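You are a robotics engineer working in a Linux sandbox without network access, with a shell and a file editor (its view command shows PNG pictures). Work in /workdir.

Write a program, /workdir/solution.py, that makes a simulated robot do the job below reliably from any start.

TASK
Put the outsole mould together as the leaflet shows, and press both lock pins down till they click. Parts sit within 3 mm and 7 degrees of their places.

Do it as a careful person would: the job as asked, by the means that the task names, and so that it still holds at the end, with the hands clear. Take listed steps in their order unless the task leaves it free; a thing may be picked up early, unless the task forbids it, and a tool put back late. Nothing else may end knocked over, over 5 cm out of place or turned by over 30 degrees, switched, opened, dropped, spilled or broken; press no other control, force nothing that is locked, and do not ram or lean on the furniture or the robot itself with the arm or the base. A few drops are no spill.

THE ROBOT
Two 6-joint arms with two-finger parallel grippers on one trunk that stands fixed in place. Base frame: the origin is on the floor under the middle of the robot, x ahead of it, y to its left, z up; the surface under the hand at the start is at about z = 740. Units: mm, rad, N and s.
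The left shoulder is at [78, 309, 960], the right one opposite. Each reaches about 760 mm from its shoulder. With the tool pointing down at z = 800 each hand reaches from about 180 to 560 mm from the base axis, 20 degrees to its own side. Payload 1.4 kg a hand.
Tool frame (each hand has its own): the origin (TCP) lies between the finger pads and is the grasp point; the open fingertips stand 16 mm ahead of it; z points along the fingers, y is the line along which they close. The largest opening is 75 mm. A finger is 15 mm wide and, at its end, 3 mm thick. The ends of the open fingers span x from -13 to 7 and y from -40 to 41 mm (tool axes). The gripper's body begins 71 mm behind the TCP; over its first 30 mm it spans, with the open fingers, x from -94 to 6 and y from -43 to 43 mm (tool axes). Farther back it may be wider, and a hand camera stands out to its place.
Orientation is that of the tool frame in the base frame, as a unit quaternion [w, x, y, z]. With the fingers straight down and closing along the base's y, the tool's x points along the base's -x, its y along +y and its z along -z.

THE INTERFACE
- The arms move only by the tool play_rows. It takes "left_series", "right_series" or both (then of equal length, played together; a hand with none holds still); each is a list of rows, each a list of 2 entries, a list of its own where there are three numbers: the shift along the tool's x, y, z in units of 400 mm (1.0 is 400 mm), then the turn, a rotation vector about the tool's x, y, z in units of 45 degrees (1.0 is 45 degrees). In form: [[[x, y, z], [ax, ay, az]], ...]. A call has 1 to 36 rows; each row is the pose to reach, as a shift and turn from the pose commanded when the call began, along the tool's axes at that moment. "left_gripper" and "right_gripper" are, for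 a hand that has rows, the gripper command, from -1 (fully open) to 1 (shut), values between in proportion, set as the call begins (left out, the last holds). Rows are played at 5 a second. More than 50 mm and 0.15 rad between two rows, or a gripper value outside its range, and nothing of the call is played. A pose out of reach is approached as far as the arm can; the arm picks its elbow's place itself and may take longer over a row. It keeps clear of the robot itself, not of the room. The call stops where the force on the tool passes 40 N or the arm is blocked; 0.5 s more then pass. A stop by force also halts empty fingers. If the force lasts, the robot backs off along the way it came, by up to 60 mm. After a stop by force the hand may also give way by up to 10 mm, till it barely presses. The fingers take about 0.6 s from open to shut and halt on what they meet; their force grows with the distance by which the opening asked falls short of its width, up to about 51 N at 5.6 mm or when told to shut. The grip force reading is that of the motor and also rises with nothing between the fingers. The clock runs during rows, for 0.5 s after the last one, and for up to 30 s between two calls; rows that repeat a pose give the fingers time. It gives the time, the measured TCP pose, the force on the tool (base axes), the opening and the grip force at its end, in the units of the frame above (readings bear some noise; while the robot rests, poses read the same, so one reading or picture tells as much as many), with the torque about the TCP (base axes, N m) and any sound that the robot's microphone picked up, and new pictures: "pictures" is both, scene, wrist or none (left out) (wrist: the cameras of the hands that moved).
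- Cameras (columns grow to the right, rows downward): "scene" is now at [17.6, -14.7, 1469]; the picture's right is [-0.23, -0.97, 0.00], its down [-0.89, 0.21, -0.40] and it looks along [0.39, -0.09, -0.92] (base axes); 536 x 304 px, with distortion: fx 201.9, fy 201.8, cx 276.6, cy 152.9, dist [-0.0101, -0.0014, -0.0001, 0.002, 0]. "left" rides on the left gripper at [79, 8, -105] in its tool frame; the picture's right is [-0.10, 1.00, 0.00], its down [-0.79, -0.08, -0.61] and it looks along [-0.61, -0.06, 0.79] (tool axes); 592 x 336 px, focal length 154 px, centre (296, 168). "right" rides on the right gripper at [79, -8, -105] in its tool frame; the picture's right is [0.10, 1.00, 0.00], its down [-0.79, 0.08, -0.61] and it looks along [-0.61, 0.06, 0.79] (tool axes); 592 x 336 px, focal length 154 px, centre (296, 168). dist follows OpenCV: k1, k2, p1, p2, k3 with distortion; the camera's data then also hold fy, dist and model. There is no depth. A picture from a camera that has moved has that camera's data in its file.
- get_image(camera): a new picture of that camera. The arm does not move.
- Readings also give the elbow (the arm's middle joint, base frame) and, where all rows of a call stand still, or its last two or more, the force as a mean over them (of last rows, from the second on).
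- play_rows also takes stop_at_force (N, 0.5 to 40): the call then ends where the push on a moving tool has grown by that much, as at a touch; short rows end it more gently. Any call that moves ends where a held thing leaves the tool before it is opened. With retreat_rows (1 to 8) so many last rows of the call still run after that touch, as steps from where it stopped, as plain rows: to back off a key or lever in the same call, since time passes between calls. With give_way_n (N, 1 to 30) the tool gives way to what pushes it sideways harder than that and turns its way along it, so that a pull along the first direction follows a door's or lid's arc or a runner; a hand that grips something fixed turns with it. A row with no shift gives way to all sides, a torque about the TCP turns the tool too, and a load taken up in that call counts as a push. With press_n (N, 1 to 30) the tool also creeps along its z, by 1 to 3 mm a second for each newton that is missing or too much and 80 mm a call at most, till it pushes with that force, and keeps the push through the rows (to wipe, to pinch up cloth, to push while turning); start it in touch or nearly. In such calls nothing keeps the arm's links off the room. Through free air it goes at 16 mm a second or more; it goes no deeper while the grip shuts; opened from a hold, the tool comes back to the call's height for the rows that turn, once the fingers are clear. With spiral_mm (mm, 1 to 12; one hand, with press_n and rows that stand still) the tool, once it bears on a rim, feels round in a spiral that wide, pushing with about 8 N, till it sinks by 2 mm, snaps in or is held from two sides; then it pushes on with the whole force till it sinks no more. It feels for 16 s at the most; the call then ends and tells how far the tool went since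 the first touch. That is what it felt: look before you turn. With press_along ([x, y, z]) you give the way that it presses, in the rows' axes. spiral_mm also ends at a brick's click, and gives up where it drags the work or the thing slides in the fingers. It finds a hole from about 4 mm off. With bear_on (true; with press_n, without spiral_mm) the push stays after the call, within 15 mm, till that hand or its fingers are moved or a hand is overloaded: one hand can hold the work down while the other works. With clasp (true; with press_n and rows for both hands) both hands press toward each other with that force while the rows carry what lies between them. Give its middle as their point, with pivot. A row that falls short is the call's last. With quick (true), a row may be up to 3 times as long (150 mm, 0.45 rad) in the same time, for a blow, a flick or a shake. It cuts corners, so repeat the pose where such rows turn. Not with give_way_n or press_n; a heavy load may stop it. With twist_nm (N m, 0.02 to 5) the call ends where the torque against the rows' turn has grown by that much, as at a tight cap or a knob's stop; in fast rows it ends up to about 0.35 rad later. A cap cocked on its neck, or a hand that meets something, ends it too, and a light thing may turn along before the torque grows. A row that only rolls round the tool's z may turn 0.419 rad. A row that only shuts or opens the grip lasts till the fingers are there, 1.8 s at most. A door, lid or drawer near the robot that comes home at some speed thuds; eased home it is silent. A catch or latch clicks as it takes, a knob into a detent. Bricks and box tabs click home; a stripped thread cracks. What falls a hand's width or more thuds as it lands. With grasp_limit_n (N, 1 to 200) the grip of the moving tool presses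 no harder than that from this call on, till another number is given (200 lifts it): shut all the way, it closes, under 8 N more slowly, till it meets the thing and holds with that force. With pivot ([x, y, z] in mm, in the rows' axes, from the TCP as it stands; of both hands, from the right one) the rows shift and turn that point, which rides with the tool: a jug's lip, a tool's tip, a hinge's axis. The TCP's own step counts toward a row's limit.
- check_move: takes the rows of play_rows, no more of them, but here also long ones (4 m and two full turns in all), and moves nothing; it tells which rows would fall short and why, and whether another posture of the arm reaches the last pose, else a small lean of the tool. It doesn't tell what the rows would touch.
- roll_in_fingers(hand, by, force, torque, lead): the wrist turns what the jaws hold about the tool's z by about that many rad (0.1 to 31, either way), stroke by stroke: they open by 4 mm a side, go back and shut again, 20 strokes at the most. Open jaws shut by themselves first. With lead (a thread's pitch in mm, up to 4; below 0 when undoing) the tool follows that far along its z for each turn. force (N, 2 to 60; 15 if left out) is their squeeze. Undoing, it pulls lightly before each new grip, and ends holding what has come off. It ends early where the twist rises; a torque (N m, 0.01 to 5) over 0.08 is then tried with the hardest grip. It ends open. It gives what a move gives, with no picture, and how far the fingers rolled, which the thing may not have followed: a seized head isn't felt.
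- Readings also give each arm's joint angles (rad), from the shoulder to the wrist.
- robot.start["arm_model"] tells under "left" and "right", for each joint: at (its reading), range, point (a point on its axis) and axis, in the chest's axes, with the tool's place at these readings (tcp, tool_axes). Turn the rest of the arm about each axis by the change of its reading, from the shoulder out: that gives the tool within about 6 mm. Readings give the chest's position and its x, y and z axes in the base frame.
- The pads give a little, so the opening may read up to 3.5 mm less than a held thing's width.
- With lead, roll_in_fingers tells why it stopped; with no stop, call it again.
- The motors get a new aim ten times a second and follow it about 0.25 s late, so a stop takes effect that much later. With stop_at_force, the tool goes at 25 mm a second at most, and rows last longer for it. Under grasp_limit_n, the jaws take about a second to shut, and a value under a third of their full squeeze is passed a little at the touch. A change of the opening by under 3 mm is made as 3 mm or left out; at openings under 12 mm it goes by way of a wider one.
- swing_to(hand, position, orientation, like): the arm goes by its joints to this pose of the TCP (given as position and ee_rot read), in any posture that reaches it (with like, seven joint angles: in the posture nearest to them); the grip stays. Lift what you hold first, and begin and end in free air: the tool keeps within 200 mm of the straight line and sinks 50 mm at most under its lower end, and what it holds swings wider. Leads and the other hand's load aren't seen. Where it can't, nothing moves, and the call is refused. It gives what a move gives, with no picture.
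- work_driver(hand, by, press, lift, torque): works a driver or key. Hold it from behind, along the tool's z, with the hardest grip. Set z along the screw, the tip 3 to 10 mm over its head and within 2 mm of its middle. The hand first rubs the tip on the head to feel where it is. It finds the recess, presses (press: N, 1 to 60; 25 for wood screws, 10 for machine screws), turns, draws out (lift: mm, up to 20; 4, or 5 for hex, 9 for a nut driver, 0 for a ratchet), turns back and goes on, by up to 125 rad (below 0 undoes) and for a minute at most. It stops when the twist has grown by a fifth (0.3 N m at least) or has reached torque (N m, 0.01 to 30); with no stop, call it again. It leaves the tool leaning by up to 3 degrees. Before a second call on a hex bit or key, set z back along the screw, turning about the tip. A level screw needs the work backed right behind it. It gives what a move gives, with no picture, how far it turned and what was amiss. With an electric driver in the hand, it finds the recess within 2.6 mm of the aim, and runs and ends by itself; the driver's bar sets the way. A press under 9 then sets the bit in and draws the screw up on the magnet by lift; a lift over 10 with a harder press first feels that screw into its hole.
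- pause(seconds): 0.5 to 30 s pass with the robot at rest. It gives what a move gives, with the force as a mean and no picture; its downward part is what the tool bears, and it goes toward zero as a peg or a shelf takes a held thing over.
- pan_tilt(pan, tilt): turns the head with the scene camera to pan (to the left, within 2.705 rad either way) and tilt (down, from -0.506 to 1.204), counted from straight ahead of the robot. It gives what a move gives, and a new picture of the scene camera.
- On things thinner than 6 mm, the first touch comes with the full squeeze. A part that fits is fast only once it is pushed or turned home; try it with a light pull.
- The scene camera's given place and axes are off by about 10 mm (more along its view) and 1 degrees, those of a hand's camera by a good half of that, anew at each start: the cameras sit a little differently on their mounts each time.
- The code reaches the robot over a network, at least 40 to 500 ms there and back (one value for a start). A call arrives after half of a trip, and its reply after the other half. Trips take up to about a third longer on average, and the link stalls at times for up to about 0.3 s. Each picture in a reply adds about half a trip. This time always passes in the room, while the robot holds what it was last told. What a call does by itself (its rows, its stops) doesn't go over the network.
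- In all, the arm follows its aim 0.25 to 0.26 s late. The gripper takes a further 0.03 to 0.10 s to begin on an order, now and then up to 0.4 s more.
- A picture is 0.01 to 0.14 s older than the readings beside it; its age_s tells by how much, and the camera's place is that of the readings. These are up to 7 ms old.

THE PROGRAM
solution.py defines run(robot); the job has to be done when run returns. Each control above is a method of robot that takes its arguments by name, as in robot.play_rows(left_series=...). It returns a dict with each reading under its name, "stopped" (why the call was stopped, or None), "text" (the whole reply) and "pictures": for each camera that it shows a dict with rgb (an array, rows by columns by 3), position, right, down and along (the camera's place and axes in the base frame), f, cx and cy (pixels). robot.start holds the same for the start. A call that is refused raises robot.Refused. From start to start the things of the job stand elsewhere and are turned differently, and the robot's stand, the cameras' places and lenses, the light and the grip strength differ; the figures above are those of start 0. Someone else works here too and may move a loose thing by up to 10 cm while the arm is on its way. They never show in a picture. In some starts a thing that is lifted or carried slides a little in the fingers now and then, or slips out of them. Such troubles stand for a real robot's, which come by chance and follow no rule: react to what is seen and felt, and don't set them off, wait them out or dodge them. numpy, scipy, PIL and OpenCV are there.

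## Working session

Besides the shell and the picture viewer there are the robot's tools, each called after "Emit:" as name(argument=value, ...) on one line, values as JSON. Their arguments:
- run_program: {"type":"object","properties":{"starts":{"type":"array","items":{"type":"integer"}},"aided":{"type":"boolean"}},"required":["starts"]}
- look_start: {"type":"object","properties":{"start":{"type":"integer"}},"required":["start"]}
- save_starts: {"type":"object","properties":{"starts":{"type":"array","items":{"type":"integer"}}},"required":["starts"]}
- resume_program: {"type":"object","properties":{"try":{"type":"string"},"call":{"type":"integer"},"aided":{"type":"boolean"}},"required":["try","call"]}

Start 0 reads:
t: 0.0
left_position: [281.2, 434.2, 962.0]
left_ee_rot: [-0.008, -0.001, 1.0, 0.004]
left_wrist_force: [-0.2, -0.1, -0.6]
left_torque: [0.0, 0.01, -0.04]
left_width: 75.0
left_grasp_force: 0.1
left_joint angles: [-0.463, 0.108, 0.0, 1.785, 1.258, 1.583, -0.459]
left_elbow: [103.0, 322.0, 1222.1]
right_position: [319.2, -231.8, 964.3]
right_ee_rot: [0.002, 0.001, 1.0, 0.003]
right_wrist_force: [0.1, -0.4, -0.9]
right_torque: [0.03, -0.01, -0.02]
right_width: 75.0
right_grasp_force: 0.0
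right_joint angles: [0.22, 0.143, 0.0, 1.733, 1.26, 1.566, 0.22]
right_elbow: [115.9, -287.0, 1221.0]
chest position: [-0.1, -0.0, 959.9]
chest axes: [[1.0, -0.0002, 0.0], [0.0002, 1.0, 0.0], [0.0, 0.0, 1.0]]
head pan, tilt: [-0.227, 1.155]
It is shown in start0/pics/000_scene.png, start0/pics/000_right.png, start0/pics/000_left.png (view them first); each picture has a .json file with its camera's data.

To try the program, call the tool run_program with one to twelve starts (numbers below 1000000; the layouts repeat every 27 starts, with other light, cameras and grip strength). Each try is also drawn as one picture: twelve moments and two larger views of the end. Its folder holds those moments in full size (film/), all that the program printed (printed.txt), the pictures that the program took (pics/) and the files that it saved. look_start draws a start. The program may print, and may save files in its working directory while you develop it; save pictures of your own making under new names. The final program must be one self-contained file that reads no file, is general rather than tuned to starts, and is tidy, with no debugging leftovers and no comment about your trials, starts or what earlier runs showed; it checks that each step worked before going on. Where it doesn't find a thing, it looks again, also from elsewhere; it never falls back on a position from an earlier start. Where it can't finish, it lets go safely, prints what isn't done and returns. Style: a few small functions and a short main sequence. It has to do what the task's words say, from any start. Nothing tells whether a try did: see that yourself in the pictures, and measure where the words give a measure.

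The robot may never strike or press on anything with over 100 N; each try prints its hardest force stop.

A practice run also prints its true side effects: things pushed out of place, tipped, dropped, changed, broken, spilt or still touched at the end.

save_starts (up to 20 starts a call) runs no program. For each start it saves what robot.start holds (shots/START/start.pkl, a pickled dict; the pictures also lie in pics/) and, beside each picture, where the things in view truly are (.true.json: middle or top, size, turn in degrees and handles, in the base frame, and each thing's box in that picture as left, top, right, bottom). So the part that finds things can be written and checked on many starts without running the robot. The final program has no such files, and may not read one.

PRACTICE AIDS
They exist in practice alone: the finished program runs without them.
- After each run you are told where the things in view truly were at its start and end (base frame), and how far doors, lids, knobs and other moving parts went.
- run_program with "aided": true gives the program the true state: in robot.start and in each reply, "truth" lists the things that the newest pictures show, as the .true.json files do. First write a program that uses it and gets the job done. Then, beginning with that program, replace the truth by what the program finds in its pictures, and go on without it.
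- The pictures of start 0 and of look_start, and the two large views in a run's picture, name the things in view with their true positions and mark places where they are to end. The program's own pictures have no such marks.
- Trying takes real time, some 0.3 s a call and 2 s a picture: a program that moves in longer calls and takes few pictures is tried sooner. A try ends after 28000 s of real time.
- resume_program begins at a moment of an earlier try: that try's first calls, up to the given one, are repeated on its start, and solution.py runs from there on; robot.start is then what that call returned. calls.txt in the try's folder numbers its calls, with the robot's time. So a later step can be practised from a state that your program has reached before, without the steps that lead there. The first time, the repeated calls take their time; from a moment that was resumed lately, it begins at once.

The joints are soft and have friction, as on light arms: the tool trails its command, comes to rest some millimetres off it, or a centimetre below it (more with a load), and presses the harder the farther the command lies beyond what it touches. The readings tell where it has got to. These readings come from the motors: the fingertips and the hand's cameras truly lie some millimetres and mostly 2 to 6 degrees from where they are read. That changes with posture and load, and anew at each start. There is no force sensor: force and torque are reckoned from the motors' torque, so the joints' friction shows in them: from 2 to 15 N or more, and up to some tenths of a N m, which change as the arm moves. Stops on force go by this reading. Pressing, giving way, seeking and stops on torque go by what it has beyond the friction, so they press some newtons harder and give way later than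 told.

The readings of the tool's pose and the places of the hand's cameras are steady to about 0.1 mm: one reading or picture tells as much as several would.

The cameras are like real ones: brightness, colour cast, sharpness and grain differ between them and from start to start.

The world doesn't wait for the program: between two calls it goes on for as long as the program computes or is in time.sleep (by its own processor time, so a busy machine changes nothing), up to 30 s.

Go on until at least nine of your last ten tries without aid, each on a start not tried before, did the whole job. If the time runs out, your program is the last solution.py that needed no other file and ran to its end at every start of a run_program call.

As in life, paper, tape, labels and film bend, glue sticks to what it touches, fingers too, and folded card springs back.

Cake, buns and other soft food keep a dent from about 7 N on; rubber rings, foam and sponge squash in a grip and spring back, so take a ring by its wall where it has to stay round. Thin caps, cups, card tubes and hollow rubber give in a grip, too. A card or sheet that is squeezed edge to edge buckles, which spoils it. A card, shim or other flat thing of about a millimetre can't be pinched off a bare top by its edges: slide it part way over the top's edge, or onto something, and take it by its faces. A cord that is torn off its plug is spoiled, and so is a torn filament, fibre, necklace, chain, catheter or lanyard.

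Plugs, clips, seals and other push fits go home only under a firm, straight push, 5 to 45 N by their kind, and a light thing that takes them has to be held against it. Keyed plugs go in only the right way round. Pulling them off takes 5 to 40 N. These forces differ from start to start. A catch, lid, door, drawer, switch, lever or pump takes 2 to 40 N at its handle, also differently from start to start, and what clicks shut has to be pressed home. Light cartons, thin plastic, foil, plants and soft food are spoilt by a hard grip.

```bash
cd /workdir; ls -laR . | head -50; cat start0/pics/*.json; nproc; free -g; python3 -c "import cv2, numpy, scipy; print(cv2.__version__, numpy.__version__, scipy.__version__)"; pip list 2>/dev/null
```

```text
.:
total 16
drwxr-xr-x  4 agent agent 4096 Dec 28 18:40 .
drwxr-xr-x 22 root  root  4096 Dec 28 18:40 ..
drwxr-xr-x  2 agent agent 4096 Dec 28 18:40 pics
drwxr-xr-x  3 agent agent 4096 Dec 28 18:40 start0

./pics:
total 8
drwxr-xr-x 2 agent agent 4096 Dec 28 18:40 .
drwxr-xr-x 4 agent agent 4096 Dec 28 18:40 ..

./start0:
total 12
drwxr-xr-x 3 agent agent 4096 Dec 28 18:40 .
drwxr-xr-x 4 agent agent 4096 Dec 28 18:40 ..
drwxr-xr-x 2 agent agent 4096 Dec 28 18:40 pics

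./start0/pics:
total 792
drwxr-xr-x 2 agent agent   4096 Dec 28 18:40 .
drwxr-xr-x 3 agent agent   4096 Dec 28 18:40 ..
-rw-r--r-- 1 agent agent    196 Jan  1  1970 000_left.json
-rw-r--r-- 1 agent agent 319233 Jan  1  1970 000_left.png
-rw-r--r-- 1 agent agent    196 Jan  1  1970 000_right.json
-rw-r--r-- 1 agent agent 246426 Jan  1  1970 000_right.png
-rw-r--r-- 1 agent agent    273 Jan  1  1970 000_scene.json
-rw-r--r-- 1 agent agent 221154 Jan  1  1970 000_scene.png
{"position": [203.9, 441.8, 1068.5], "right": [0.0955, 0.9954, 0.005], "down": [0.7966, -0.0795, 0.5993], "along": [0.5969, -0.0532, -0.8006], "f": 153.8, "cx": 296.0, "cy": 168.0, "age_s": 0.078}{"position": [239.2, -239.0, 1069.1], "right": [-0.0961, 0.9953, 0.0064], "down": [0.7852, 0.0719, 0.6151], "along": [0.6117, 0.0642, -0.7884], "f": 153.8, "cx": 296.0, "cy": 168.0, "age_s": 0.11}{"position": [17.6, -14.7, 1469.0], "right": [-0.2252, -0.9743, 0.0], "down": [-0.8915, 0.206, -0.4034], "along": [0.3931, -0.0908, -0.915], "f": 201.9, "cx": 276.6, "cy": 152.9, "fy": 201.8, "dist": [-0.0101, -0.0014, -0.0001, 0.002, 0], "model": "radial", "age_s": 0.082}2
               total        used        free      shared  buff/cache   available
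Mem:               3           0           3           0           0           3
Swap:              0           0           0
4.12.0 2.3.5 1.16.1
```

View /workdir/start0/pics/000_scene.png

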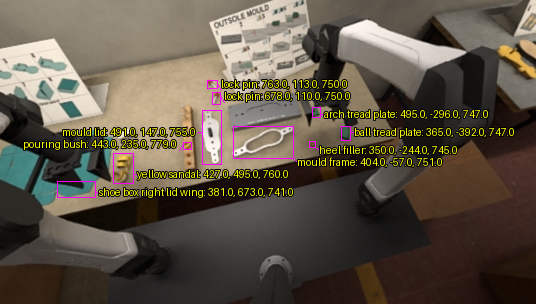

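View /workdir/start0/pics/000_right.png

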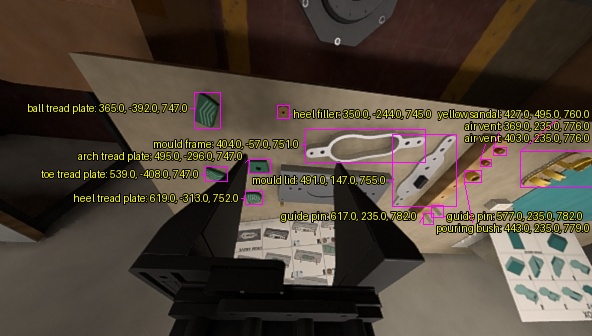

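View /workdir/start0/pics/000_left.png

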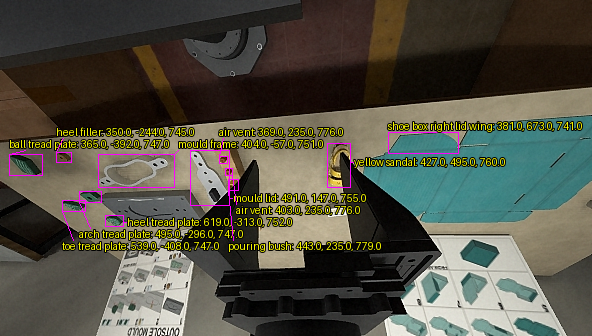

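Emit:
save_starts(starts=[0,1,2,3,4,5,6,7,8,9,10,11,12,13,14,15,16,17,18,19])

```text
shots/0: start.pkl, pics/000_scene.true.json, pics/000_right.true.json, pics/000_left.true.json
shots/1: start.pkl, pics/000_scene.true.json, pics/000_right.true.json, pics/000_left.true.json
shots/2: start.pkl, pics/000_scene.true.json, pics/000_right.true.json, pics/000_left.true.json
shots/3: start.pkl, pics/000_scene.true.json, pics/000_right.true.json, pics/000_left.true.json
shots/4: start.pkl, pics/000_scene.true.json, pics/000_right.true.json, pics/000_left.true.json
shots/5: start.pkl, pics/000_scene.true.json, pics/000_right.true.json, pics/000_left.true.json
shots/6: start.pkl, pics/000_scene.true.json, pics/000_right.true.json, pics/000_left.true.json
shots/7: start.pkl, pics/000_scene.true.json, pics/000_right.true.json, pics/000_left.true.json
shots/8: start.pkl, pics/000_scene.true.json, pics/000_right.true.json, pics/000_left.true.json
shots/9: start.pkl, pics/000_scene.true.json, pics/000_right.true.json, pics/000_left.true.json
shots/10: start.pkl, pics/000_scene.true.json, pics/000_right.true.json, pics/000_left.true.json
shots/11: start.pkl, pics/000_scene.true.json, pics/000_right.true.json, pics/000_left.true.json
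shots/12: start.pkl, pics/000_scene.true.json, pics/000_right.true.json, pics/000_left.true.json
shots/13: start.pkl, pics/000_scene.true.json, pics/000_right.true.json, pics/000_left.true.json
shots/14: start.pkl, pics/000_scene.true.json, pics/000_right.true.json, pics/000_left.true.json
shots/15: start.pkl, pics/000_scene.true.json, pics/000_right.true.json, pics/000_left.true.json
shots/16: start.pkl, pics/000_scene.true.json, pics/000_right.true.json, pics/000_left.true.json
shots/17: start.pkl, pics/000_scene.true.json, pics/000_right.true.json, pics/000_left.true.json
shots/18: start.pkl, pics/000_scene.true.json, pics/000_right.true.json, pics/000_left.true.json
shots/19: start.pkl, pics/000_scene.true.json, pics/000_right.true.json, pics/000_left.true.json
```

Emit:
look_start(start=1)

```text
t: 0.0
left_position: [268.8, 55.3, 985.4]
left_ee_rot: [0.004, 0.001, 1.0, 0.0]
left_wrist_force: [0.1, 0.6, 0.6]
left_torque: [0.02, -0.04, 0.01]
left_width: 75.0
left_grasp_force: 0.1
left_joint angles: [0.771, 0.302, 0.0, 1.454, 1.381, 1.576, 0.77]
left_elbow: [131.1, 231.0, 1211.9]
right_position: [227.3, -503.4, 1008.1]
right_ee_rot: [0.002, 0.002, 1.0, -0.01]
right_wrist_force: [0.0, 0.5, 0.3]
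right_torque: [-0.01, 0.01, -0.03]
right_width: 75.0
right_grasp_force: 0.0
right_joint angles: [-0.759, 0.072, 0.0, 1.641, 1.414, 1.583, -0.756]
right_elbow: [88.1, -326.9, 1223.0]
chest position: [-0.0, 0.1, 959.9]
chest axes: [[1.0, -0.0002, 0.0], [0.0002, 1.0, 0.0], [0.0, 0.0, 1.0]]
head pan, tilt: [-0.134, 1.049]
pictures: runs/002_start1/pics/000_scene.png, runs/002_start1/pics/000_right.png, runs/002_start1/pics/000_left.png
```

```bash
cd /workdir; ls -R shots/0 runs; cat shots/0/pics/000_scene.true.json; echo; cat shots/0/pics/000_right.true.json; echo; python3 -c "
import pickle
d=pickle.load(open('shots/0/start.pkl','rb'))
for k,v in d.items():
    if k=='pictures':
        for c,p in v.items(): print(c,{a:(b if a!='rgb' else b.shape) for a,b in p.items()})
    else: print(k,':',v)
"
```

```text
runs:
002_start1

runs/002_start1:
pics

runs/002_start1/pics:
000_left.json
000_left.png
000_right.json
000_right.png
000_scene.json
000_scene.png

shots/0:
pics
start.pkl

shots/0/pics:
000_left.json
000_left.png
000_left.true.json
000_right.json
000_right.png
000_right.true.json
000_scene.json
000_scene.png
000_scene.true.json
{"time_s": 0.0, "things": [{"name": "heel tread plate", "centre": [619.0, -313.0, 752.0], "size": [45.0, 44.0, 24.0], "yaw": -77.0, "tilt": 0, "foot_top_z": [740.0, 764.0]}, {"name": "arch tread plate", "centre": [495.0, -296.0, 747.0], "size": [37.0, 50.0, 14.0], "yaw": 5.0, "tilt": 0, "foot_top_z": [740.0, 754.0], "box": [312, 107, 320, 117]}, {"name": "ball tread plate", "centre": [365.0, -392.0, 747.0], "size": [34.0, 59.0, 14.0], "yaw": -114.0, "tilt": 0, "foot_top_z": [740.0, 754.0], "box": [341, 126, 350, 140]}, {"name": "toe tread plate", "centre": [539.0, -408.0, 747.0], "size": [33.0, 58.0, 14.0], "yaw": -25.0, "tilt": 0, "foot_top_z":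 [740.0, 754.0]}, {"name": "heel filler", "centre": [350.0, -244.0, 745.0], "size": [24.0, 24.0, 10.0], "yaw": -94.0, "tilt": 0, "foot_top_z": [740.0, 750.0], "box": [309, 141, 315, 147]}, {"name": "mould frame", "centre": [404.0, -57.0, 751.0], "size": [264.0, 75.0, 22.0], "yaw": -77.0, "tilt": 0, "foot_top_z": [740.0, 762.0], "box": [233, 126, 293, 158]}, {"name": "mould lid", "centre": [491.0, 147.0, 755.0], "size": [264.0, 75.0, 30.0], "yaw": 2.0, "tilt": 0, "foot_top_z": [740.0, 770.0], "box": [202, 110, 221, 164]}, {"name": "guide pin", "centre": [617.0, 235.0, 782.0], "size": [10.0, 10.0, 56.0], "yaw": -90.0, "tilt": 0, "foot_top_z": [754.0, 810.0]}, {"name": "air vent", "centre": [403.0, 235.0, 776.0], "size": [13.0, 13.0, 20.0], "yaw": -90.0, "tilt": 0, "foot_top_z": [767.0, 786.0]}, {"name": "guide pin", "centre": [577.0, 235.0, 782.0], "size": [10.0, 10.0, 56.0], "yaw": -90.0, "tilt": 0, "foot_top_z": [754.0, 810.0]}, {"name": "air vent", "centre": [369.0, 235.0, 776.0], "size": [13.0, 13.0, 20.0], "yaw": -90.0, "tilt": 0, "foot_top_z": [767.0, 786.0]}, {"name": "pouring bush", "centre": [443.0, 235.0, 779.0], "size": [24.0, 24.0, 26.0], "yaw": -90.0, "tilt": 0, "foot_top_z": [767.0, 792.0], "box": [183, 142, 191, 149]}, {"name": "lock pin", "centre": [763.0, 113.0, 750.0], "size": [20.0, 20.0, 60.0], "yaw": -56.0, "tilt": 90, "foot_top_z": [738.0, 762.0], "box": [207, 80, 217, 88]}, {"name": "lock pin", "centre": [678.0, 110.0, 750.0], "size": [20.0, 20.0, 60.0], "yaw": -117.0, "tilt": 90, "foot_top_z": [736.0, 764.0], "box": [212, 92, 220, 104]}, {"name": "yellow sandal", "centre": [427.0, 495.0, 760.0], "size": [122.0, 48.0, 39.0], "yaw": -5.0, "tilt": 0, "foot_top_z": [740.0, 779.0], "box": [113, 153, 133, 183]}, {"name": "shoe box right lid wing", "centre":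 [381.0, 673.0, 741.0], "handles": [[367.0, 662.0, 741.0]], "moves": "turns", "axis": [0.0, 1.0, 0.0], "pivot": [400.0, 676.0, 741.0], "now": 0.0, "shut_open": [90.0, 0.0], "box": [57, 181, 95, 197]}]}
{"time_s": 0.0, "things": [{"name": "heel tread plate", "centre": [619.0, -313.0, 752.0], "size": [45.0, 44.0, 24.0], "yaw": -77.0, "tilt": 0, "foot_top_z": [740.0, 764.0], "box": [245, 191, 262, 204]}, {"name": "arch tread plate", "centre": [495.0, -296.0, 747.0], "size": [37.0, 50.0, 14.0], "yaw": 5.0, "tilt": 0, "foot_top_z": [740.0, 754.0], "box": [249, 159, 270, 173]}, {"name": "ball tread plate", "centre": [365.0, -392.0, 747.0], "size": [34.0, 59.0, 14.0], "yaw": -114.0, "tilt": 0, "foot_top_z": [740.0, 754.0], "box": [194, 92, 220, 128]}, {"name": "toe tread plate", "centre": [539.0, -408.0, 747.0], "size": [33.0, 58.0, 14.0], "yaw": -25.0, "tilt": 0, "foot_top_z": [740.0, 754.0], "box": [205, 166, 227, 181]}, {"name": "heel filler", "centre": [350.0, -244.0, 745.0], "size": [24.0, 24.0, 10.0], "yaw": -94.0, "tilt": 0, "foot_top_z": [740.0, 750.0], "box": [277, 105, 289, 118]}, {"name": "mould frame", "centre": [404.0, -57.0, 751.0], "size": [264.0, 75.0, 22.0], "yaw": -77.0, "tilt": 0, "foot_top_z": [740.0, 762.0], "box": [305, 129, 425, 162]}, {"name": "mould lid", "centre": [491.0, 147.0, 755.0], "size": [264.0, 75.0, 30.0], "yaw": 2.0, "tilt": 0, "foot_top_z": [740.0, 770.0], "box": [392, 134, 456, 206]}, {"name": "guide pin", "centre": [617.0, 235.0, 782.0], "size": [10.0, 10.0, 56.0], "yaw": -90.0, "tilt": 0, "foot_top_z": [754.0, 810.0], "box": [423, 213, 433, 224]}, {"name": "air vent", "centre": [403.0, 235.0, 776.0], "size": [13.0, 13.0, 20.0], "yaw": -90.0, "tilt": 0, "foot_top_z": [767.0, 786.0], "box": [480, 159, 491, 166]}, {"name": "guide pin", "centre":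 [577.0, 235.0, 782.0], "size": [10.0, 10.0, 56.0], "yaw": -90.0, "tilt": 0, "foot_top_z": [754.0, 810.0], "box": [431, 205, 443, 217]}, {"name": "air vent", "centre": [369.0, 235.0, 776.0], "size": [13.0, 13.0, 20.0], "yaw": -90.0, "tilt": 0, "foot_top_z": [767.0, 786.0], "box": [493, 147, 506, 155]}, {"name": "pouring bush", "centre": [443.0, 235.0, 779.0], "size": [24.0, 24.0, 26.0], "yaw": -90.0, "tilt": 0, "foot_top_z": [767.0, 792.0], "box": [464, 170, 481, 182]}, {"name": "lock pin", "centre": [763.0, 113.0, 750.0], "size": [20.0, 20.0, 60.0], "yaw": -56.0, "tilt": 90, "foot_top_z": [738.0, 762.0]}, {"name": "lock pin", "centre": [678.0, 110.0, 750.0], "size": [20.0, 20.0, 60.0], "yaw": -117.0, "tilt": 90, "foot_top_z": [736.0, 764.0]}, {"name": "yellow sandal", "centre": [427.0, 495.0, 760.0], "size": [122.0, 48.0, 39.0], "yaw": -5.0, "tilt": 0, "foot_top_z": [740.0, 779.0], "box": [520, 151, 592, 187]}, {"name": "shoe box right lid wing", "centre": [381.0, 673.0, 741.0], "handles": [[367.0, 662.0, 741.0]], "moves": "turns", "axis": [0.0, 1.0, 0.0], "pivot": [400.0, 676.0, 741.0], "now": 0.0, "shut_open": [90.0, 0.0]}]}
stopped : None
text : t: 0.0
left_position: [281.2, 434.2, 962.0]
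left_ee_rot: [-0.008, -0.001, 1.0, 0.004]
left_wrist_force: [-0.2, -0.1, -0.6]
left_torque: [0.0, 0.01, -0.04]
left_width: 75.0
left_grasp_force: 0.1
left_joint angles: [-0.463, 0.108, 0.0, 1.785, 1.258, 1.583, -0.459]
left_elbow: [103.0, 322.0, 1222.1]
right_position: [319.2, -231.8, 964.3]
right_ee_rot: [0.002, 0.001, 1.0, 0.003]
right_wrist_force: [0.1, -0.4, -0.9]
right_torque: [0.03, -0.01, -0.02]
right_width: 75.0
right_grasp_force: 0.0
right_joint angles: [0.22, 0.143, 0.0, 1.733, 1.26, 1.566, 0.22]
right_elbow: [115.9, -287.0, 1221.0]
chest position: [-0.1, -0.0, 959.9]
chest axes: [[1.0, -0.0002, 0.0], [0.0002, 1.0, 0.0], [0.0, 0.0, 1.0]]
head pan, tilt: [-0.227, 1.155]
t : 0.0
left_position : [281.2, 434.2, 962.0]
left_ee_rot : [-0.008, -0.001, 1.0, 0.004]
left_wrist_force : [-0.2, -0.1, -0.6]
left_torque : [0.0, 0.01, -0.04]
left_width : 75.0
left_grasp_force : 0.1
left_joint angles : [-0.463, 0.108, 0.0, 1.785, 1.258, 1.583, -0.459]
left_elbow : [103.0, 322.0, 1222.1]
right_position : [319.2, -231.8, 964.3]
right_ee_rot : [0.002, 0.001, 1.0, 0.003]
right_wrist_force : [0.1, -0.4, -0.9]
right_torque : [0.03, -0.01, -0.02]
right_width : 75.0
right_grasp_force : 0.0
right_joint angles : [0.22, 0.143, 0.0, 1.733, 1.26, 1.566, 0.22]
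right_elbow : [115.9, -287.0, 1221.0]
chest position : [-0.1, -0.0, 959.9]
chest axes : [[1.0, -0.0002, 0.0], [0.0002, 1.0, 0.0], [0.0, 0.0, 1.0]]
head pan, tilt : [-0.227, 1.155]
scene {'position': array([  17.6,  -14.7, 1469. ]), 'right': array([-0.2252, -0.9743,  0.    ]), 'down': array([-0.8915,  0.206 , -0.4034]), 'along': array([ 0.3931, -0.0908, -0.915 ]), 'f': 201.9, 'cx': 276.6, 'cy': 152.9, 'fy': 201.8, 'dist': array([-0.0101, -0.0014, -0.0001,  0.002 ,  0.    ]), 'model': 'radial', 'age_s': 0.082, 'rgb': (304, 536, 3)}
right {'position': array([ 239.2, -239. , 1069.1]), 'right': array([-0.0961,  0.9953,  0.0064]), 'down': array([0.7852, 0.0719, 0.6151]), 'along': array([ 0.6117,  0.0642, -0.7884]), 'f': 153.8, 'cx': 296.0, 'cy': 168.0, 'age_s': 0.11, 'rgb': (336, 592, 3)}
left {'position': array([ 203.9,  441.8, 1068.5]), 'right': array([0.0955, 0.9954, 0.005 ]), 'down': array([ 0.7966, -0.0795,  0.5993]), 'along': array([ 0.5969, -0.0532, -0.8006]), 'f': 153.8, 'cx': 296.0, 'cy': 168.0, 'age_s': 0.078, 'rgb': (336, 592, 3)}
arm_model : {'left': {'at': [-0.46234, 0.10804, 0.0, 1.78547, 1.25856, 1.58319, -0.45972], 'range': [[-2.58309, 3.01942], [-1.53589, 2.05949], [0.0, 0.0], [0.03491, 3.05433], [-1.53589, 1.53589], [0.03491, 3.10669], [-2.05949, 2.05949]], 'point': [[60.0, 300.0, -40.9], [77.9, 308.9, 0.0], [77.9, 308.9, 0.0], [103.4, 321.6, 262.5], [328.4, 433.7, 241.7], [363.0, 451.0, 167.2], [327.2, 433.6, 132.4]], 'axis': [[0.0, 0.0, -1.0], [-0.446, 0.895, 0.0], [0.0, 0.0, 0.0], [-0.446, 0.895, 0.0], [-0.446, 0.895, 0.0], [0.895, 0.446, -0.0105], [0.015, -0.0064, 0.9999]], 'slides': [False, False, False, False, False, False, False], 'tcp': [281.2, 434.3, 2.0], 'tool_axes': [[-0.9999, -0.0026, 0.0149], [-0.0025, 1.0, 0.0065], [-0.015, 0.0064, -0.9999]]},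 'right': {'at': [0.21921, 0.14399, 0.0, 1.73294, 1.2596, 1.56504, 0.21991], 'range': [[-2.58309, 3.01942], [-1.53589, 2.05949], [0.0, 0.0], [0.03491, 3.05433], [-1.53589, 1.53589], [0.03491, 3.10669], [-2.05949, 2.05949]], 'point': [[60.0, -300.0, -40.9], [79.5, -295.6, 0.0], [79.5, -295.6, 0.0], [116.5, -287.4, 261.3], [362.1, -232.7, 244.6], [401.1, -224.0, 170.8], [362.6, -232.4, 135.3]], 'axis': [[0.0, 0.0, 1.0], [-0.2174, 0.9761, 0.0], [0.0, 0.0, 0.0], [-0.2174, 0.9761, 0.0], [-0.2174, 0.9761, 0.0], [-0.9761, -0.2174, -0.005], [0.0037, 0.0067, -1.0]], 'slides': [False, False, False, False, False, False, False], 'tcp': [319.1, -231.5, 4.2], 'tool_axes': [[-1.0, 0.0008, -0.0037], [0.0008, 1.0, 0.0067], [0.0037, 0.0067, -1.0]]}}
```

View /workdir/runs/002_start1/pics/000_scene.png

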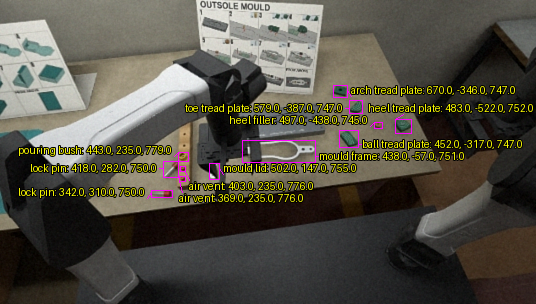

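```bash
cd /workdir; mkdir -p v; cat > mont.py <<'E'
import sys, cv2, numpy as np
def mont(files, out, cols=2, scale=1.0, crop=None, label=True):
    ims=[]
    for f in files:
        im=cv2.imread(f) if isinstance(f,str) else f
        if crop: im=im[crop[1]:crop[3],crop[0]:crop[2]]
        im=cv2.resize(im,None,fx=scale,fy=scale,interpolation=cv2.INTER_CUBIC)
        if label and isinstance(f,str): cv2.putText(im,f[-34:],(3,12),0,0.45,(0,255,255),1)
        ims.append(im)
    h=max(i.shape[0] for i in ims); w=max(i.shape[1] for i in ims)
    rows=(len(ims)+cols-1)//cols
    M=np.zeros((rows*h,cols*w,3),np.uint8)
    for k,i in enumerate(ims):
        M[k//cols*h:k//cols*h+i.shape[0],k%cols*w:k%cols*w+i.shape[1]]=i
    cv2.imwrite(out,M)
if __name__=='__main__':
    out=sys.argv[1]; cols=int(sys.argv[2]); scale=float(sys.argv[3]); a=sys.argv[4:]
    crop=None
    if ',' in a[0]: crop=[int(x) for x in a[0].split(',')]; a=a[1:]
    mont(a,out,cols,scale,crop)
E
python3 mont.py v/a.png 3 1 shots/{0..11}/pics/000_scene.png; python3 mont.py v/b.png 1 3 shots/0/pics/000_scene.png
python3 - <<'E'
import json,glob
for s in range(20):
    seen={}
    for c in ['scene','left','right']:
        for t in json.load(open(f'/workdir/shots/{s}/pics/000_{c}.true.json'))['things']:
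            seen[(t['name'],tuple(t['centre']))]=t
    print(s,'; '.join(f"{k[0]} {[int(x) for x in k[1]]} {t.get('yaw')}" for k,t in sorted(seen.items())))
E
```

```text
0 air vent [369, 235, 776] -90.0; air vent [403, 235, 776] -90.0; arch tread plate [495, -296, 747] 5.0; ball tread plate [365, -392, 747] -114.0; guide pin [577, 235, 782] -90.0; guide pin [617, 235, 782] -90.0; heel filler [350, -244, 745] -94.0; heel tread plate [619, -313, 752] -77.0; lock pin [678, 110, 750] -117.0; lock pin [763, 113, 750] -56.0; mould frame [404, -57, 751] -77.0; mould lid [491, 147, 755] 2.0; pouring bush [443, 235, 779] -90.0; shoe box right lid wing [381, 673, 741] None; toe tread plate [539, -408, 747] -25.0; yellow sandal [427, 495, 760] -5.0
1 air vent [369, 235, 776] -90.0; air vent [403, 235, 776] -90.0; arch tread plate [670, -346, 747] 153.0; ball tread plate [452, -317, 747] -70.0; guide pin [577, 235, 782] -90.0; guide pin [617, 235, 782] -90.0; heel filler [497, -438, 745] -67.0; heel tread plate [483, -522, 752] -163.0; lock pin [342, 310, 750] 171.0; lock pin [418, 282, 750] -134.0; mould frame [438, -57, 751] -97.0; mould lid [502, 147, 755] 0.0; pouring bush [443, 235, 779] -90.0; toe tread plate [579, -387, 747] -141.0
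2 air vent [319, 435, 776] -90.0; air vent [353, 435, 776] -90.0; arch tread plate [425, -214, 747] -75.0; ball tread plate [515, -224, 747] 112.0; guide pin [567, 435, 782] -90.0; heel filler [609, -196, 745] -7.0; heel tread plate [327, -238, 752] 88.0; lock pin [274, 246, 750] 136.0; lock pin [550, 280, 750] 58.0; mould frame [377, 0, 751] 79.0; mould leaflet [731, 49, 873] -90.0; mould lid [478, 348, 755] 1.0; pouring bush [393, 435, 779] -90.0; size stamp [595, -74, 750] 149.0; toe tread plate [489, -101, 747] -133.0
3 air vent [419, 235, 776] -90.0; air vent [453, 235, 776] -90.0; arch tread plate [397, -370, 747] -170.0; ball tread plate [498, -324, 747] 2.0; guide pin [627, 235, 782] -90.0; guide pin [667, 235, 782] -90.0; heel filler [574, -310, 745] -144.0; heel tread plate [488, -467, 752] 100.0; lock pin [393, 29, 750] 109.0; lock pin [696, 323, 750] -152.0; mould frame [484, -87, 751] -92.0; mould lid [540, 111, 755] 2.0; pouring bush [493, 235, 779] -90.0; size stamp [517, -251, 750] 77.0; toe tread plate [617, -387, 747] 166.0; yellow sandal [477, 495, 760] -5.0
4 air vent [369, 235, 776] -90.0; air vent [403, 235, 776] -90.0; arch tread plate [408, -504, 747] -107.0; ball tread plate [498, -383, 747] 69.0; guide pin [577, 235, 782] -90.0; guide pin [617, 235, 782] -90.0; heel filler [335, -435, 745] -66.0; heel tread plate [415, -357, 752] -169.0; lock pin [508, 276, 750] 67.0; lock pin [771, 185, 750] 44.0; mould frame [383, -53, 751] -51.0; mould lid [475, 140, 755] -3.0; pouring bush [443, 235, 779] -90.0; size stamp [397, -456, 750] -171.0; toe tread plate [644, -88, 747] 155.0; yellow sandal [427, 495, 760] -5.0
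5 air vent [319, 385, 776] -90.0; air vent [353, 385, 776] -90.0; arch tread plate [379, -139, 747] -43.0; ball tread plate [691, -198, 747] -69.0; guide pin [527, 385, 782] -90.0; guide pin [567, 385, 782] -90.0; heel filler [508, -286, 745] 5.0; heel tread plate [554, -152, 752] -77.0; lock pin [402, 482, 750] 102.0; lock pin [633, 388, 750] -54.0; mould frame [368, 57, 751] -66.0; mould lid [459, 288, 755] -8.0; pouring bush [393, 385, 779] -90.0; shoe box lid flap [452, 730, 741] None; toe tread plate [376, -222, 747] -83.0; yellow sandal [377, 645, 760] -5.0
6 air vent [369, 285, 776] -90.0; air vent [403, 285, 776] -90.0; arch tread plate [396, -312, 747] 37.0; ball tread plate [444, -418, 747] -72.0; guide pin [577, 285, 782] -90.0; guide pin [617, 285, 782] -90.0; heel filler [347, -219, 745] -31.0; heel tread plate [654, -361, 752] 176.0; lock pin [398, 361, 750] -178.0; lock pin [658, 225, 750] -6.0; mould frame [445, -105, 751] -97.0; mould lid [486, 159, 755] 0.0; pouring bush [443, 285, 779] -90.0; shoe box lid flap [502, 630, 741] None; toe tread plate [587, -232, 747] 37.0; yellow sandal [427, 545, 760] -5.0
7 air vent [269, 335, 776] -90.0; air vent [303, 335, 776] -90.0; arch tread plate [520, -224, 747] 39.0; ball tread plate [259, -228, 747] 128.0; guide pin [477, 335, 782] -90.0; guide pin [517, 335, 782] -90.0; heel filler [331, -248, 745] 0.0; heel tread plate [669, -284, 752] 30.0; lock pin [406, 454, 750] -96.0; lock pin [553, 418, 750] -57.0; mould frame [290, 19, 751] 66.0; mould leaflet [654, 56, 873] -86.0; mould lid [375, 240, 755] 2.0; pouring bush [343, 335, 779] -90.0; size stamp [424, -213, 750] 156.0; toe tread plate [436, -351, 747] 121.0
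8 air vent [269, 335, 776] -90.0; air vent [303, 335, 776] -90.0; arch tread plate [440, -178, 747] 11.0; ball tread plate [547, 8, 747] -173.0; guide pin [477, 335, 782] -90.0; guide pin [517, 335, 782] -90.0; heel filler [329, -231, 745] -121.0; heel tread plate [263, -270, 752] 139.0; lock pin [458, 441, 750] -133.0; lock pin [542, 143, 750] -82.0; mould frame [301, 21, 751] -108.0; mould lid [356, 265, 755] 2.0; pouring bush [343, 335, 779] -90.0; size stamp [300, -184, 750] 56.0; toe tread plate [464, -324, 747] -40.0; yellow sandal [327, 595, 760] -5.0
9 air vent [369, 335, 776] -90.0; air vent [403, 335, 776] -90.0; arch tread plate [626, -303, 747] -26.0; ball tread plate [598, -213, 747] 155.0; guide pin [577, 335, 782] -90.0; guide pin [617, 335, 782] -90.0; heel filler [353, -169, 745] -159.0; heel tread plate [499, -316, 752] -119.0; lock pin [324, 310, 750] 140.0; lock pin [477, 102, 750] 8.0; mould frame [407, 10, 751] -90.0; mould lid [503, 221, 755] 5.0; pouring bush [443, 335, 779] -90.0; shoe box lid flap [502, 680, 741] None; toe tread plate [426, -215, 747] -171.0; yellow sandal [427, 595, 760] -5.0
10 air vent [369, 335, 776] -90.0; air vent [403, 335, 776] -90.0; arch tread plate [406, -369, 747] 10.0; ball tread plate [480, -274, 747] -133.0; guide pin [577, 335, 782] -90.0; guide pin [617, 335, 782] -90.0; heel filler [427, -182, 745] 112.0; heel tread plate [353, -285, 752] 29.0; lock pin [442, 410, 750] -100.0; lock pin [583, 403, 750] -93.0; mould frame [412, -15, 751] 120.0; mould lid [461, 223, 755] -21.0; pouring bush [443, 335, 779] -90.0; shoe box lid flap [502, 680, 741] None; toe tread plate [655, -260, 747] -22.0; yellow sandal [427, 595, 760] -5.0
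11 air vent [369, 385, 776] -90.0; arch tread plate [369, -265, 747] 46.0; ball tread plate [494, -269, 747] 24.0; guide pin [577, 385, 782] -90.0; guide pin [617, 385, 782] -90.0; heel filler [422, -373, 745] -107.0; heel tread plate [714, -195, 752] -29.0; lock pin [364, 509, 750] -175.0; lock pin [569, 234, 750] -90.0; mould frame [426, -48, 751] -69.0; mould lid [517, 313, 755] 2.0; pouring bush [443, 385, 779] -90.0; shoe box lid flap [502, 730, 741] None; shoe box right lid wing [381, 823, 741] None; toe tread plate [571, -172, 747] -21.0; yellow sandal [427, 645, 760] -5.0
12 air vent [369, 435, 776] -90.0; air vent [403, 435, 776] -90.0; arch tread plate [553, -162, 747] -21.0; ball tread plate [642, 41, 747] 75.0; guide pin [577, 435, 782] -90.0; guide pin [617, 435, 782] -90.0; heel filler [630, -289, 745] -98.0; heel tread plate [645, -183, 752] 101.0; lock pin [340, 123, 750] -110.0; lock pin [350, 277, 750] 102.0; mould frame [443, 57, 751] 95.0; mould lid [536, 306, 755] -11.0; pouring bush [443, 435, 779] -90.0; size stamp [570, -261, 750] -20.0; toe tread plate [473, -168, 747] -172.0; yellow sandal [427, 695, 760] -5.0
13 air vent [269, 385, 776] -90.0; air vent [303, 385, 776] -90.0; arch tread plate [470, -153, 747] 35.0; ball tread plate [393, -174, 747] 27.0; guide pin [477, 385, 782] -90.0; guide pin [517, 385, 782] -90.0; heel filler [533, -230, 745] -147.0; heel tread plate [601, -267, 752] -9.0; lock pin [246, 510, 750] -167.0; lock pin [607, 340, 750] 18.0; mould frame [304, 60, 751] -108.0; mould lid [436, 504, 755] 169.0; pouring bush [343, 385, 779] -90.0; size stamp [420, -373, 750] -57.0; toe tread plate [587, -328, 747] -85.0
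14 air vent [369, 385, 776] -90.0; air vent [403, 385, 776] -90.0; arch tread plate [460, -121, 747] -156.0; ball tread plate [527, -187, 747] -165.0; guide pin [577, 385, 782] -90.0; guide pin [617, 385, 782] -90.0; heel filler [662, 129, 745] 74.0; heel tread plate [378, -275, 752] 41.0; lock pin [446, 439, 750] -51.0; lock pin [733, 386, 750] -66.0; mould frame [424, 82, 751] -100.0; mould lid [526, 306, 755] 3.0; pouring bush [443, 385, 779] -90.0; size stamp [470, -232, 750] -168.0; toe tread plate [617, -355, 747] -85.0; yellow sandal [427, 645, 760] -5.0
15 air vent [369, 285, 776] -90.0; air vent [403, 285, 776] -90.0; arch tread plate [645, -56, 747] -45.0; ball tread plate [622, -270, 747] -89.0; guide pin [577, 285, 782] -90.0; guide pin [617, 285, 782] -90.0; heel filler [446, -136, 745] 139.0; heel tread plate [706, -281, 752] 34.0; lock pin [350, 337, 750] 70.0; lock pin [550, 328, 750] 118.0; mould frame [368, -118, 751] 91.0; mould lid [488, 141, 755] 22.0; pouring bush [443, 285, 779] -90.0; size stamp [445, -219, 750] 175.0; toe tread plate [520, -233, 747] -44.0; yellow sandal [427, 545, 760] -5.0
16 air vent [269, 235, 776] -90.0; air vent [303, 235, 776] -90.0; arch tread plate [338, -368, 747] 172.0; ball tread plate [476, -514, 747] -14.0; guide pin [477, 235, 782] -90.0; guide pin [517, 235, 782] -90.0; heel filler [370, -282, 745] 8.0; heel tread plate [552, -337, 752] 50.0; lock pin [306, 292, 750] -93.0; lock pin [573, 45, 750] 3.0; mould frame [277, -96, 751] -80.0; mould lid [296, 127, 755] 172.0; pouring bush [343, 235, 779] -90.0; toe tread plate [285, -446, 747] -61.0
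17 air vent [319, 285, 776] -90.0; air vent [353, 285, 776] -90.0; arch tread plate [305, -371, 747] -160.0; ball tread plate [494, -371, 747] -177.0; guide pin [527, 285, 782] -90.0; guide pin [567, 285, 782] -90.0; heel filler [403, -204, 745] 6.0; heel tread plate [380, -300, 752] -114.0; lock pin [272, 138, 750] 95.0; mould frame [379, -25, 751] 79.0; mould lid [459, 170, 755] 178.0; pouring bush [393, 285, 779] -90.0; size stamp [380, -449, 750] -55.0; toe tread plate [581, -399, 747] -82.0
18 air vent [269, 285, 776] -90.0; air vent [303, 285, 776] -90.0; arch tread plate [437, -317, 747] -52.0; ball tread plate [424, -453, 747] -168.0; guide pin [477, 285, 782] -90.0; guide pin [517, 285, 782] -90.0; heel filler [530, -234, 745] 114.0; heel tread plate [229, -90, 752] -40.0; lock pin [233, 127, 750] -119.0; lock pin [534, 375, 750] -108.0; mould frame [337, -143, 751] -83.0; mould leaflet [698, -119, 873] -90.0; mould lid [436, 165, 755] -5.0; pouring bush [343, 285, 779] -90.0; size stamp [554, -121, 750] 100.0; toe tread plate [532, 61, 747] 109.0
19 air vent [369, 385, 776] -90.0; air vent [403, 385, 776] -90.0; arch tread plate [625, -173, 747] -176.0; ball tread plate [450, 28, 747] 38.0; guide pin [577, 385, 782] -90.0; heel filler [356, -119, 745] -154.0; lock pin [387, 353, 750] -107.0; lock pin [443, 161, 750] 89.0; mould frame [351, 73, 751] -86.0; mould lid [479, 280, 755] 0.0; pouring bush [443, 385, 779] -90.0; size stamp [462, -267, 750] -52.0; toe tread plate [588, -253, 747] 30.0
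```

View /workdir/v/a.png

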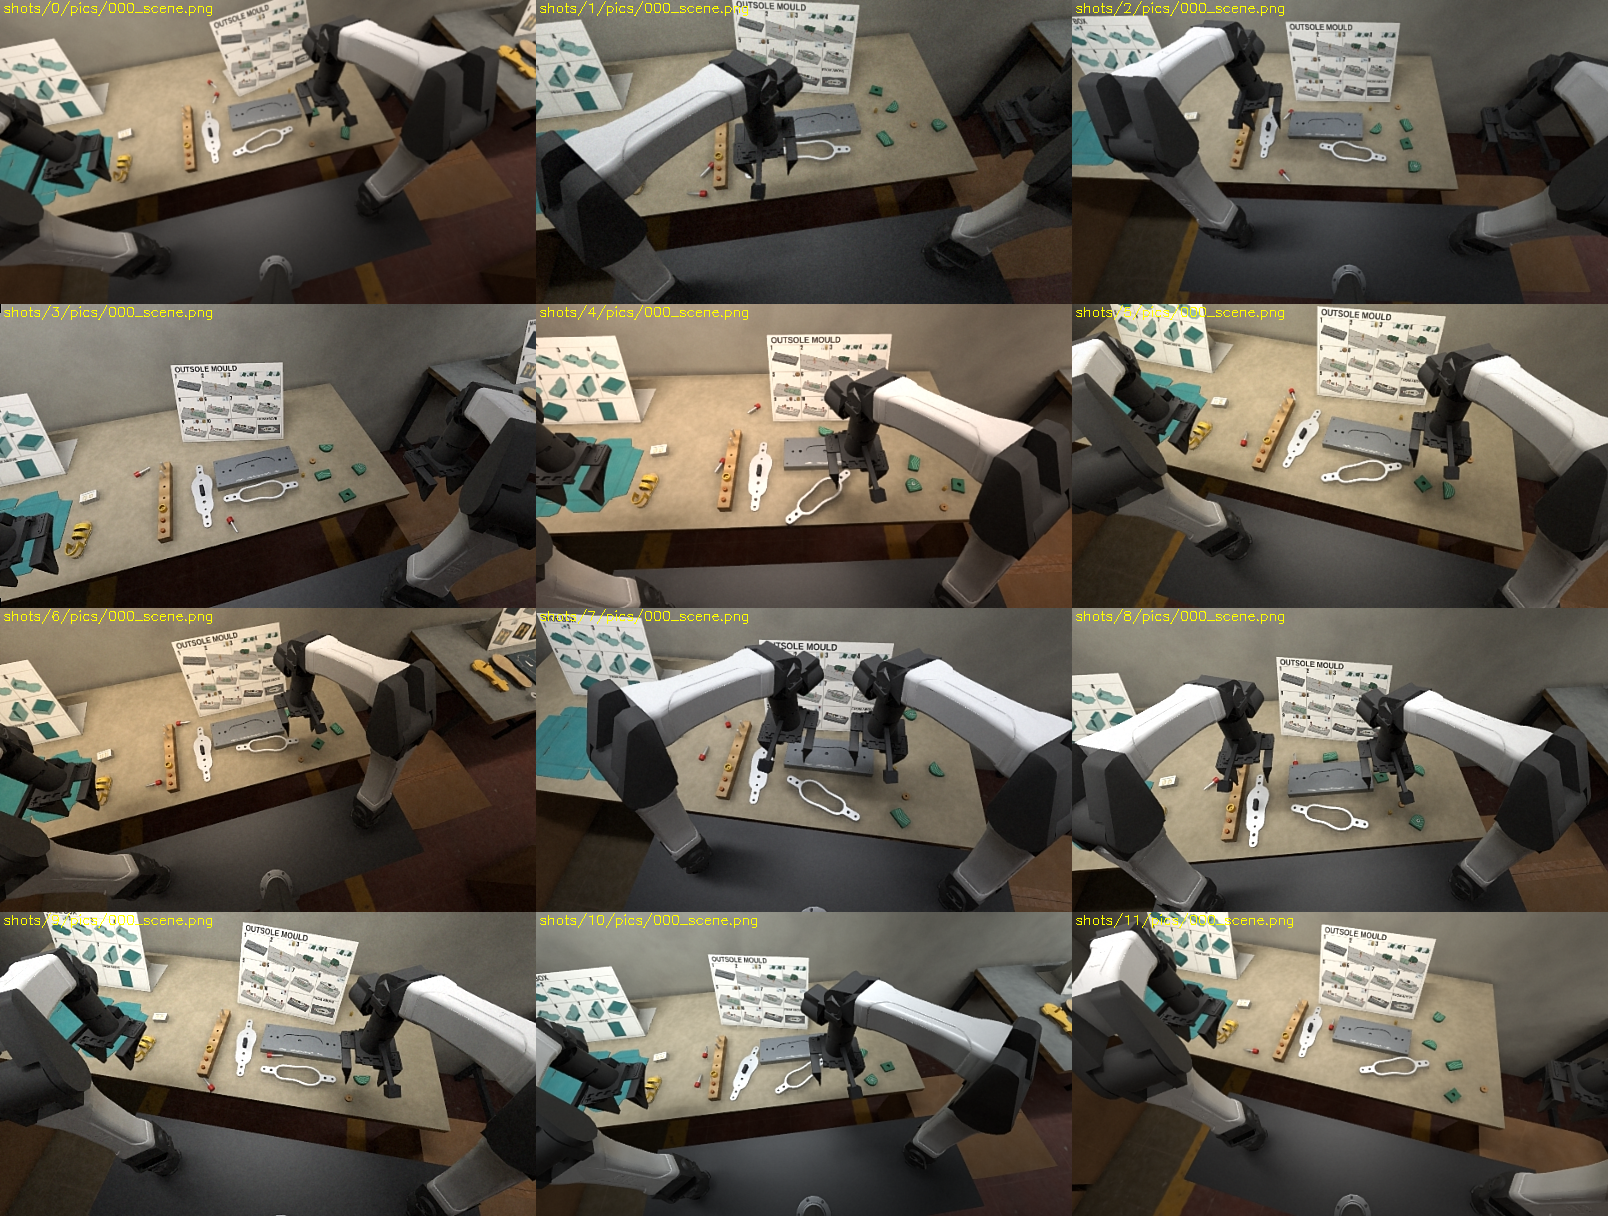

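View /workdir/v/b.png

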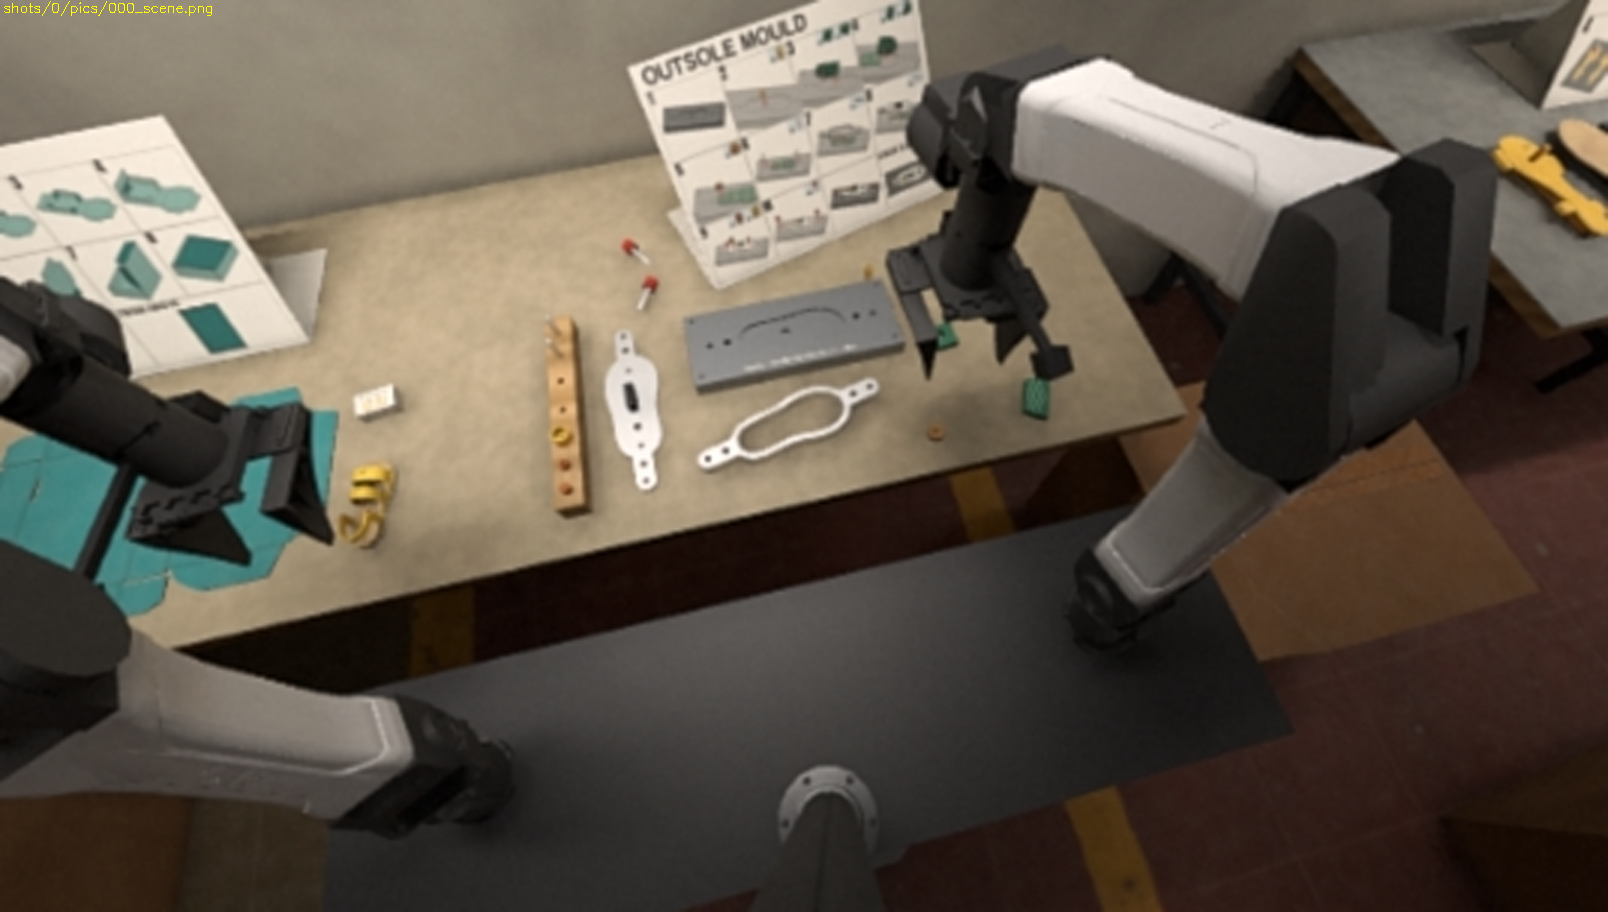

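```bash
cd /workdir; mkdir -p dev; cat > dev/base0.py <<'E'
import numpy as np, cv2, pickle, math
from scipy.spatial.transform import Rotation as Rot
np.set_printoptions(precision=1, suppress=True, linewidth=160)
def quatR(q): return Rot.from_quat([q[1],q[2],q[3],q[0]]).as_matrix()
def rv(v): return Rot.from_rotvec(v).as_matrix()
DOWN=np.diag([-1.,1,-1])
def down(yaw=0,pitch=0,roll=0):
    "yaw about base z; pitch>0 points the fingers away from the camera side"
    return rv([0,0,np.radians(yaw)])@rv([0,-np.radians(pitch),0])@rv([np.radians(roll),0,0])@DOWN
LOG=[]
class Arm:
    def __init__(s,robot,h):
        s.r=robot; s.h=h; s.take(robot.start); s.cp=s.p.copy(); s.cR=s.R.copy()
    def take(s,o):
        s.o=o; s.p=np.array(o[s.h+'_position'],float); s.R=quatR(o[s.h+'_ee_rot'])
    def go(s,p=None,R=None,grip=None,step=30,astep=0.12,hold=0,pic=None,tag='',**kw):
        p=s.cp if p is None else np.array(p,float); R=s.cR if R is None else R
        d=s.cR.T@(p-s.cp); w=Rot.from_matrix(s.cR.T@R).as_rotvec()
        n=int(max(1,math.ceil(np.linalg.norm(d)/step),math.ceil(np.linalg.norm(w)/astep)))
        if n+hold>36:
            s.go(s.cp+(p-s.cp)/2,s.cR@rv(w/2),grip,step,astep)
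            return s.go(p,R,grip,step,astep,hold,pic,tag,**kw)
        rows=[[list(d*min(1,k/n)/400),list(w*min(1,k/n)/(np.pi/4))] for k in range(1,n+hold+1)]
        a={s.h+'_series':rows}
        if grip is not None: a[s.h+'_gripper']=grip
        if pic: a['pictures']=pic
        o=s.r.play_rows(**a,**kw); s.take(o); s.cp=p.copy(); s.cR=R.copy()
        o['tag']=tag; o['hand']=s.h; o['cmd']=(p.copy(),R.copy()); LOG.append(o)
        print(tag,s.h,'t',o['t'],'cmd',p,'err',s.p-p,'rot',np.degrees(Rot.from_matrix(s.R@R.T).as_rotvec()),'F',o[s.h+'_wrist_force'],'w',o[s.h+'_width'],o['stopped'])
        return o
def save(robot):
    pickle.dump([dict(robot.start)]+LOG,open('log.pkl','wb'))
E
cat dev/base0.py > solution.py; cat >> solution.py <<'E'
def run(robot):
    L=Arm(robot,'left'); R=Arm(robot,'right')
    print(robot.start.get('truth'))
    L.go([250,480,980],down(20)); R.go([250,-480,980],down(-20))
    o=robot.pan_tilt(pan=0,tilt=0.9); LOG.append(o); print(o['text']); print(o.get('truth'))
    R.go([400,-50,950],down(10,45),pic='wrist')
    o=R.go([480,0,900],down(10,70),pic='both'); print(o['text'])
    o=R.go([540,50,900],down(10,70),pic='both'); print(o['text'])
    save(robot)
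E
```

```text
(no output)
```

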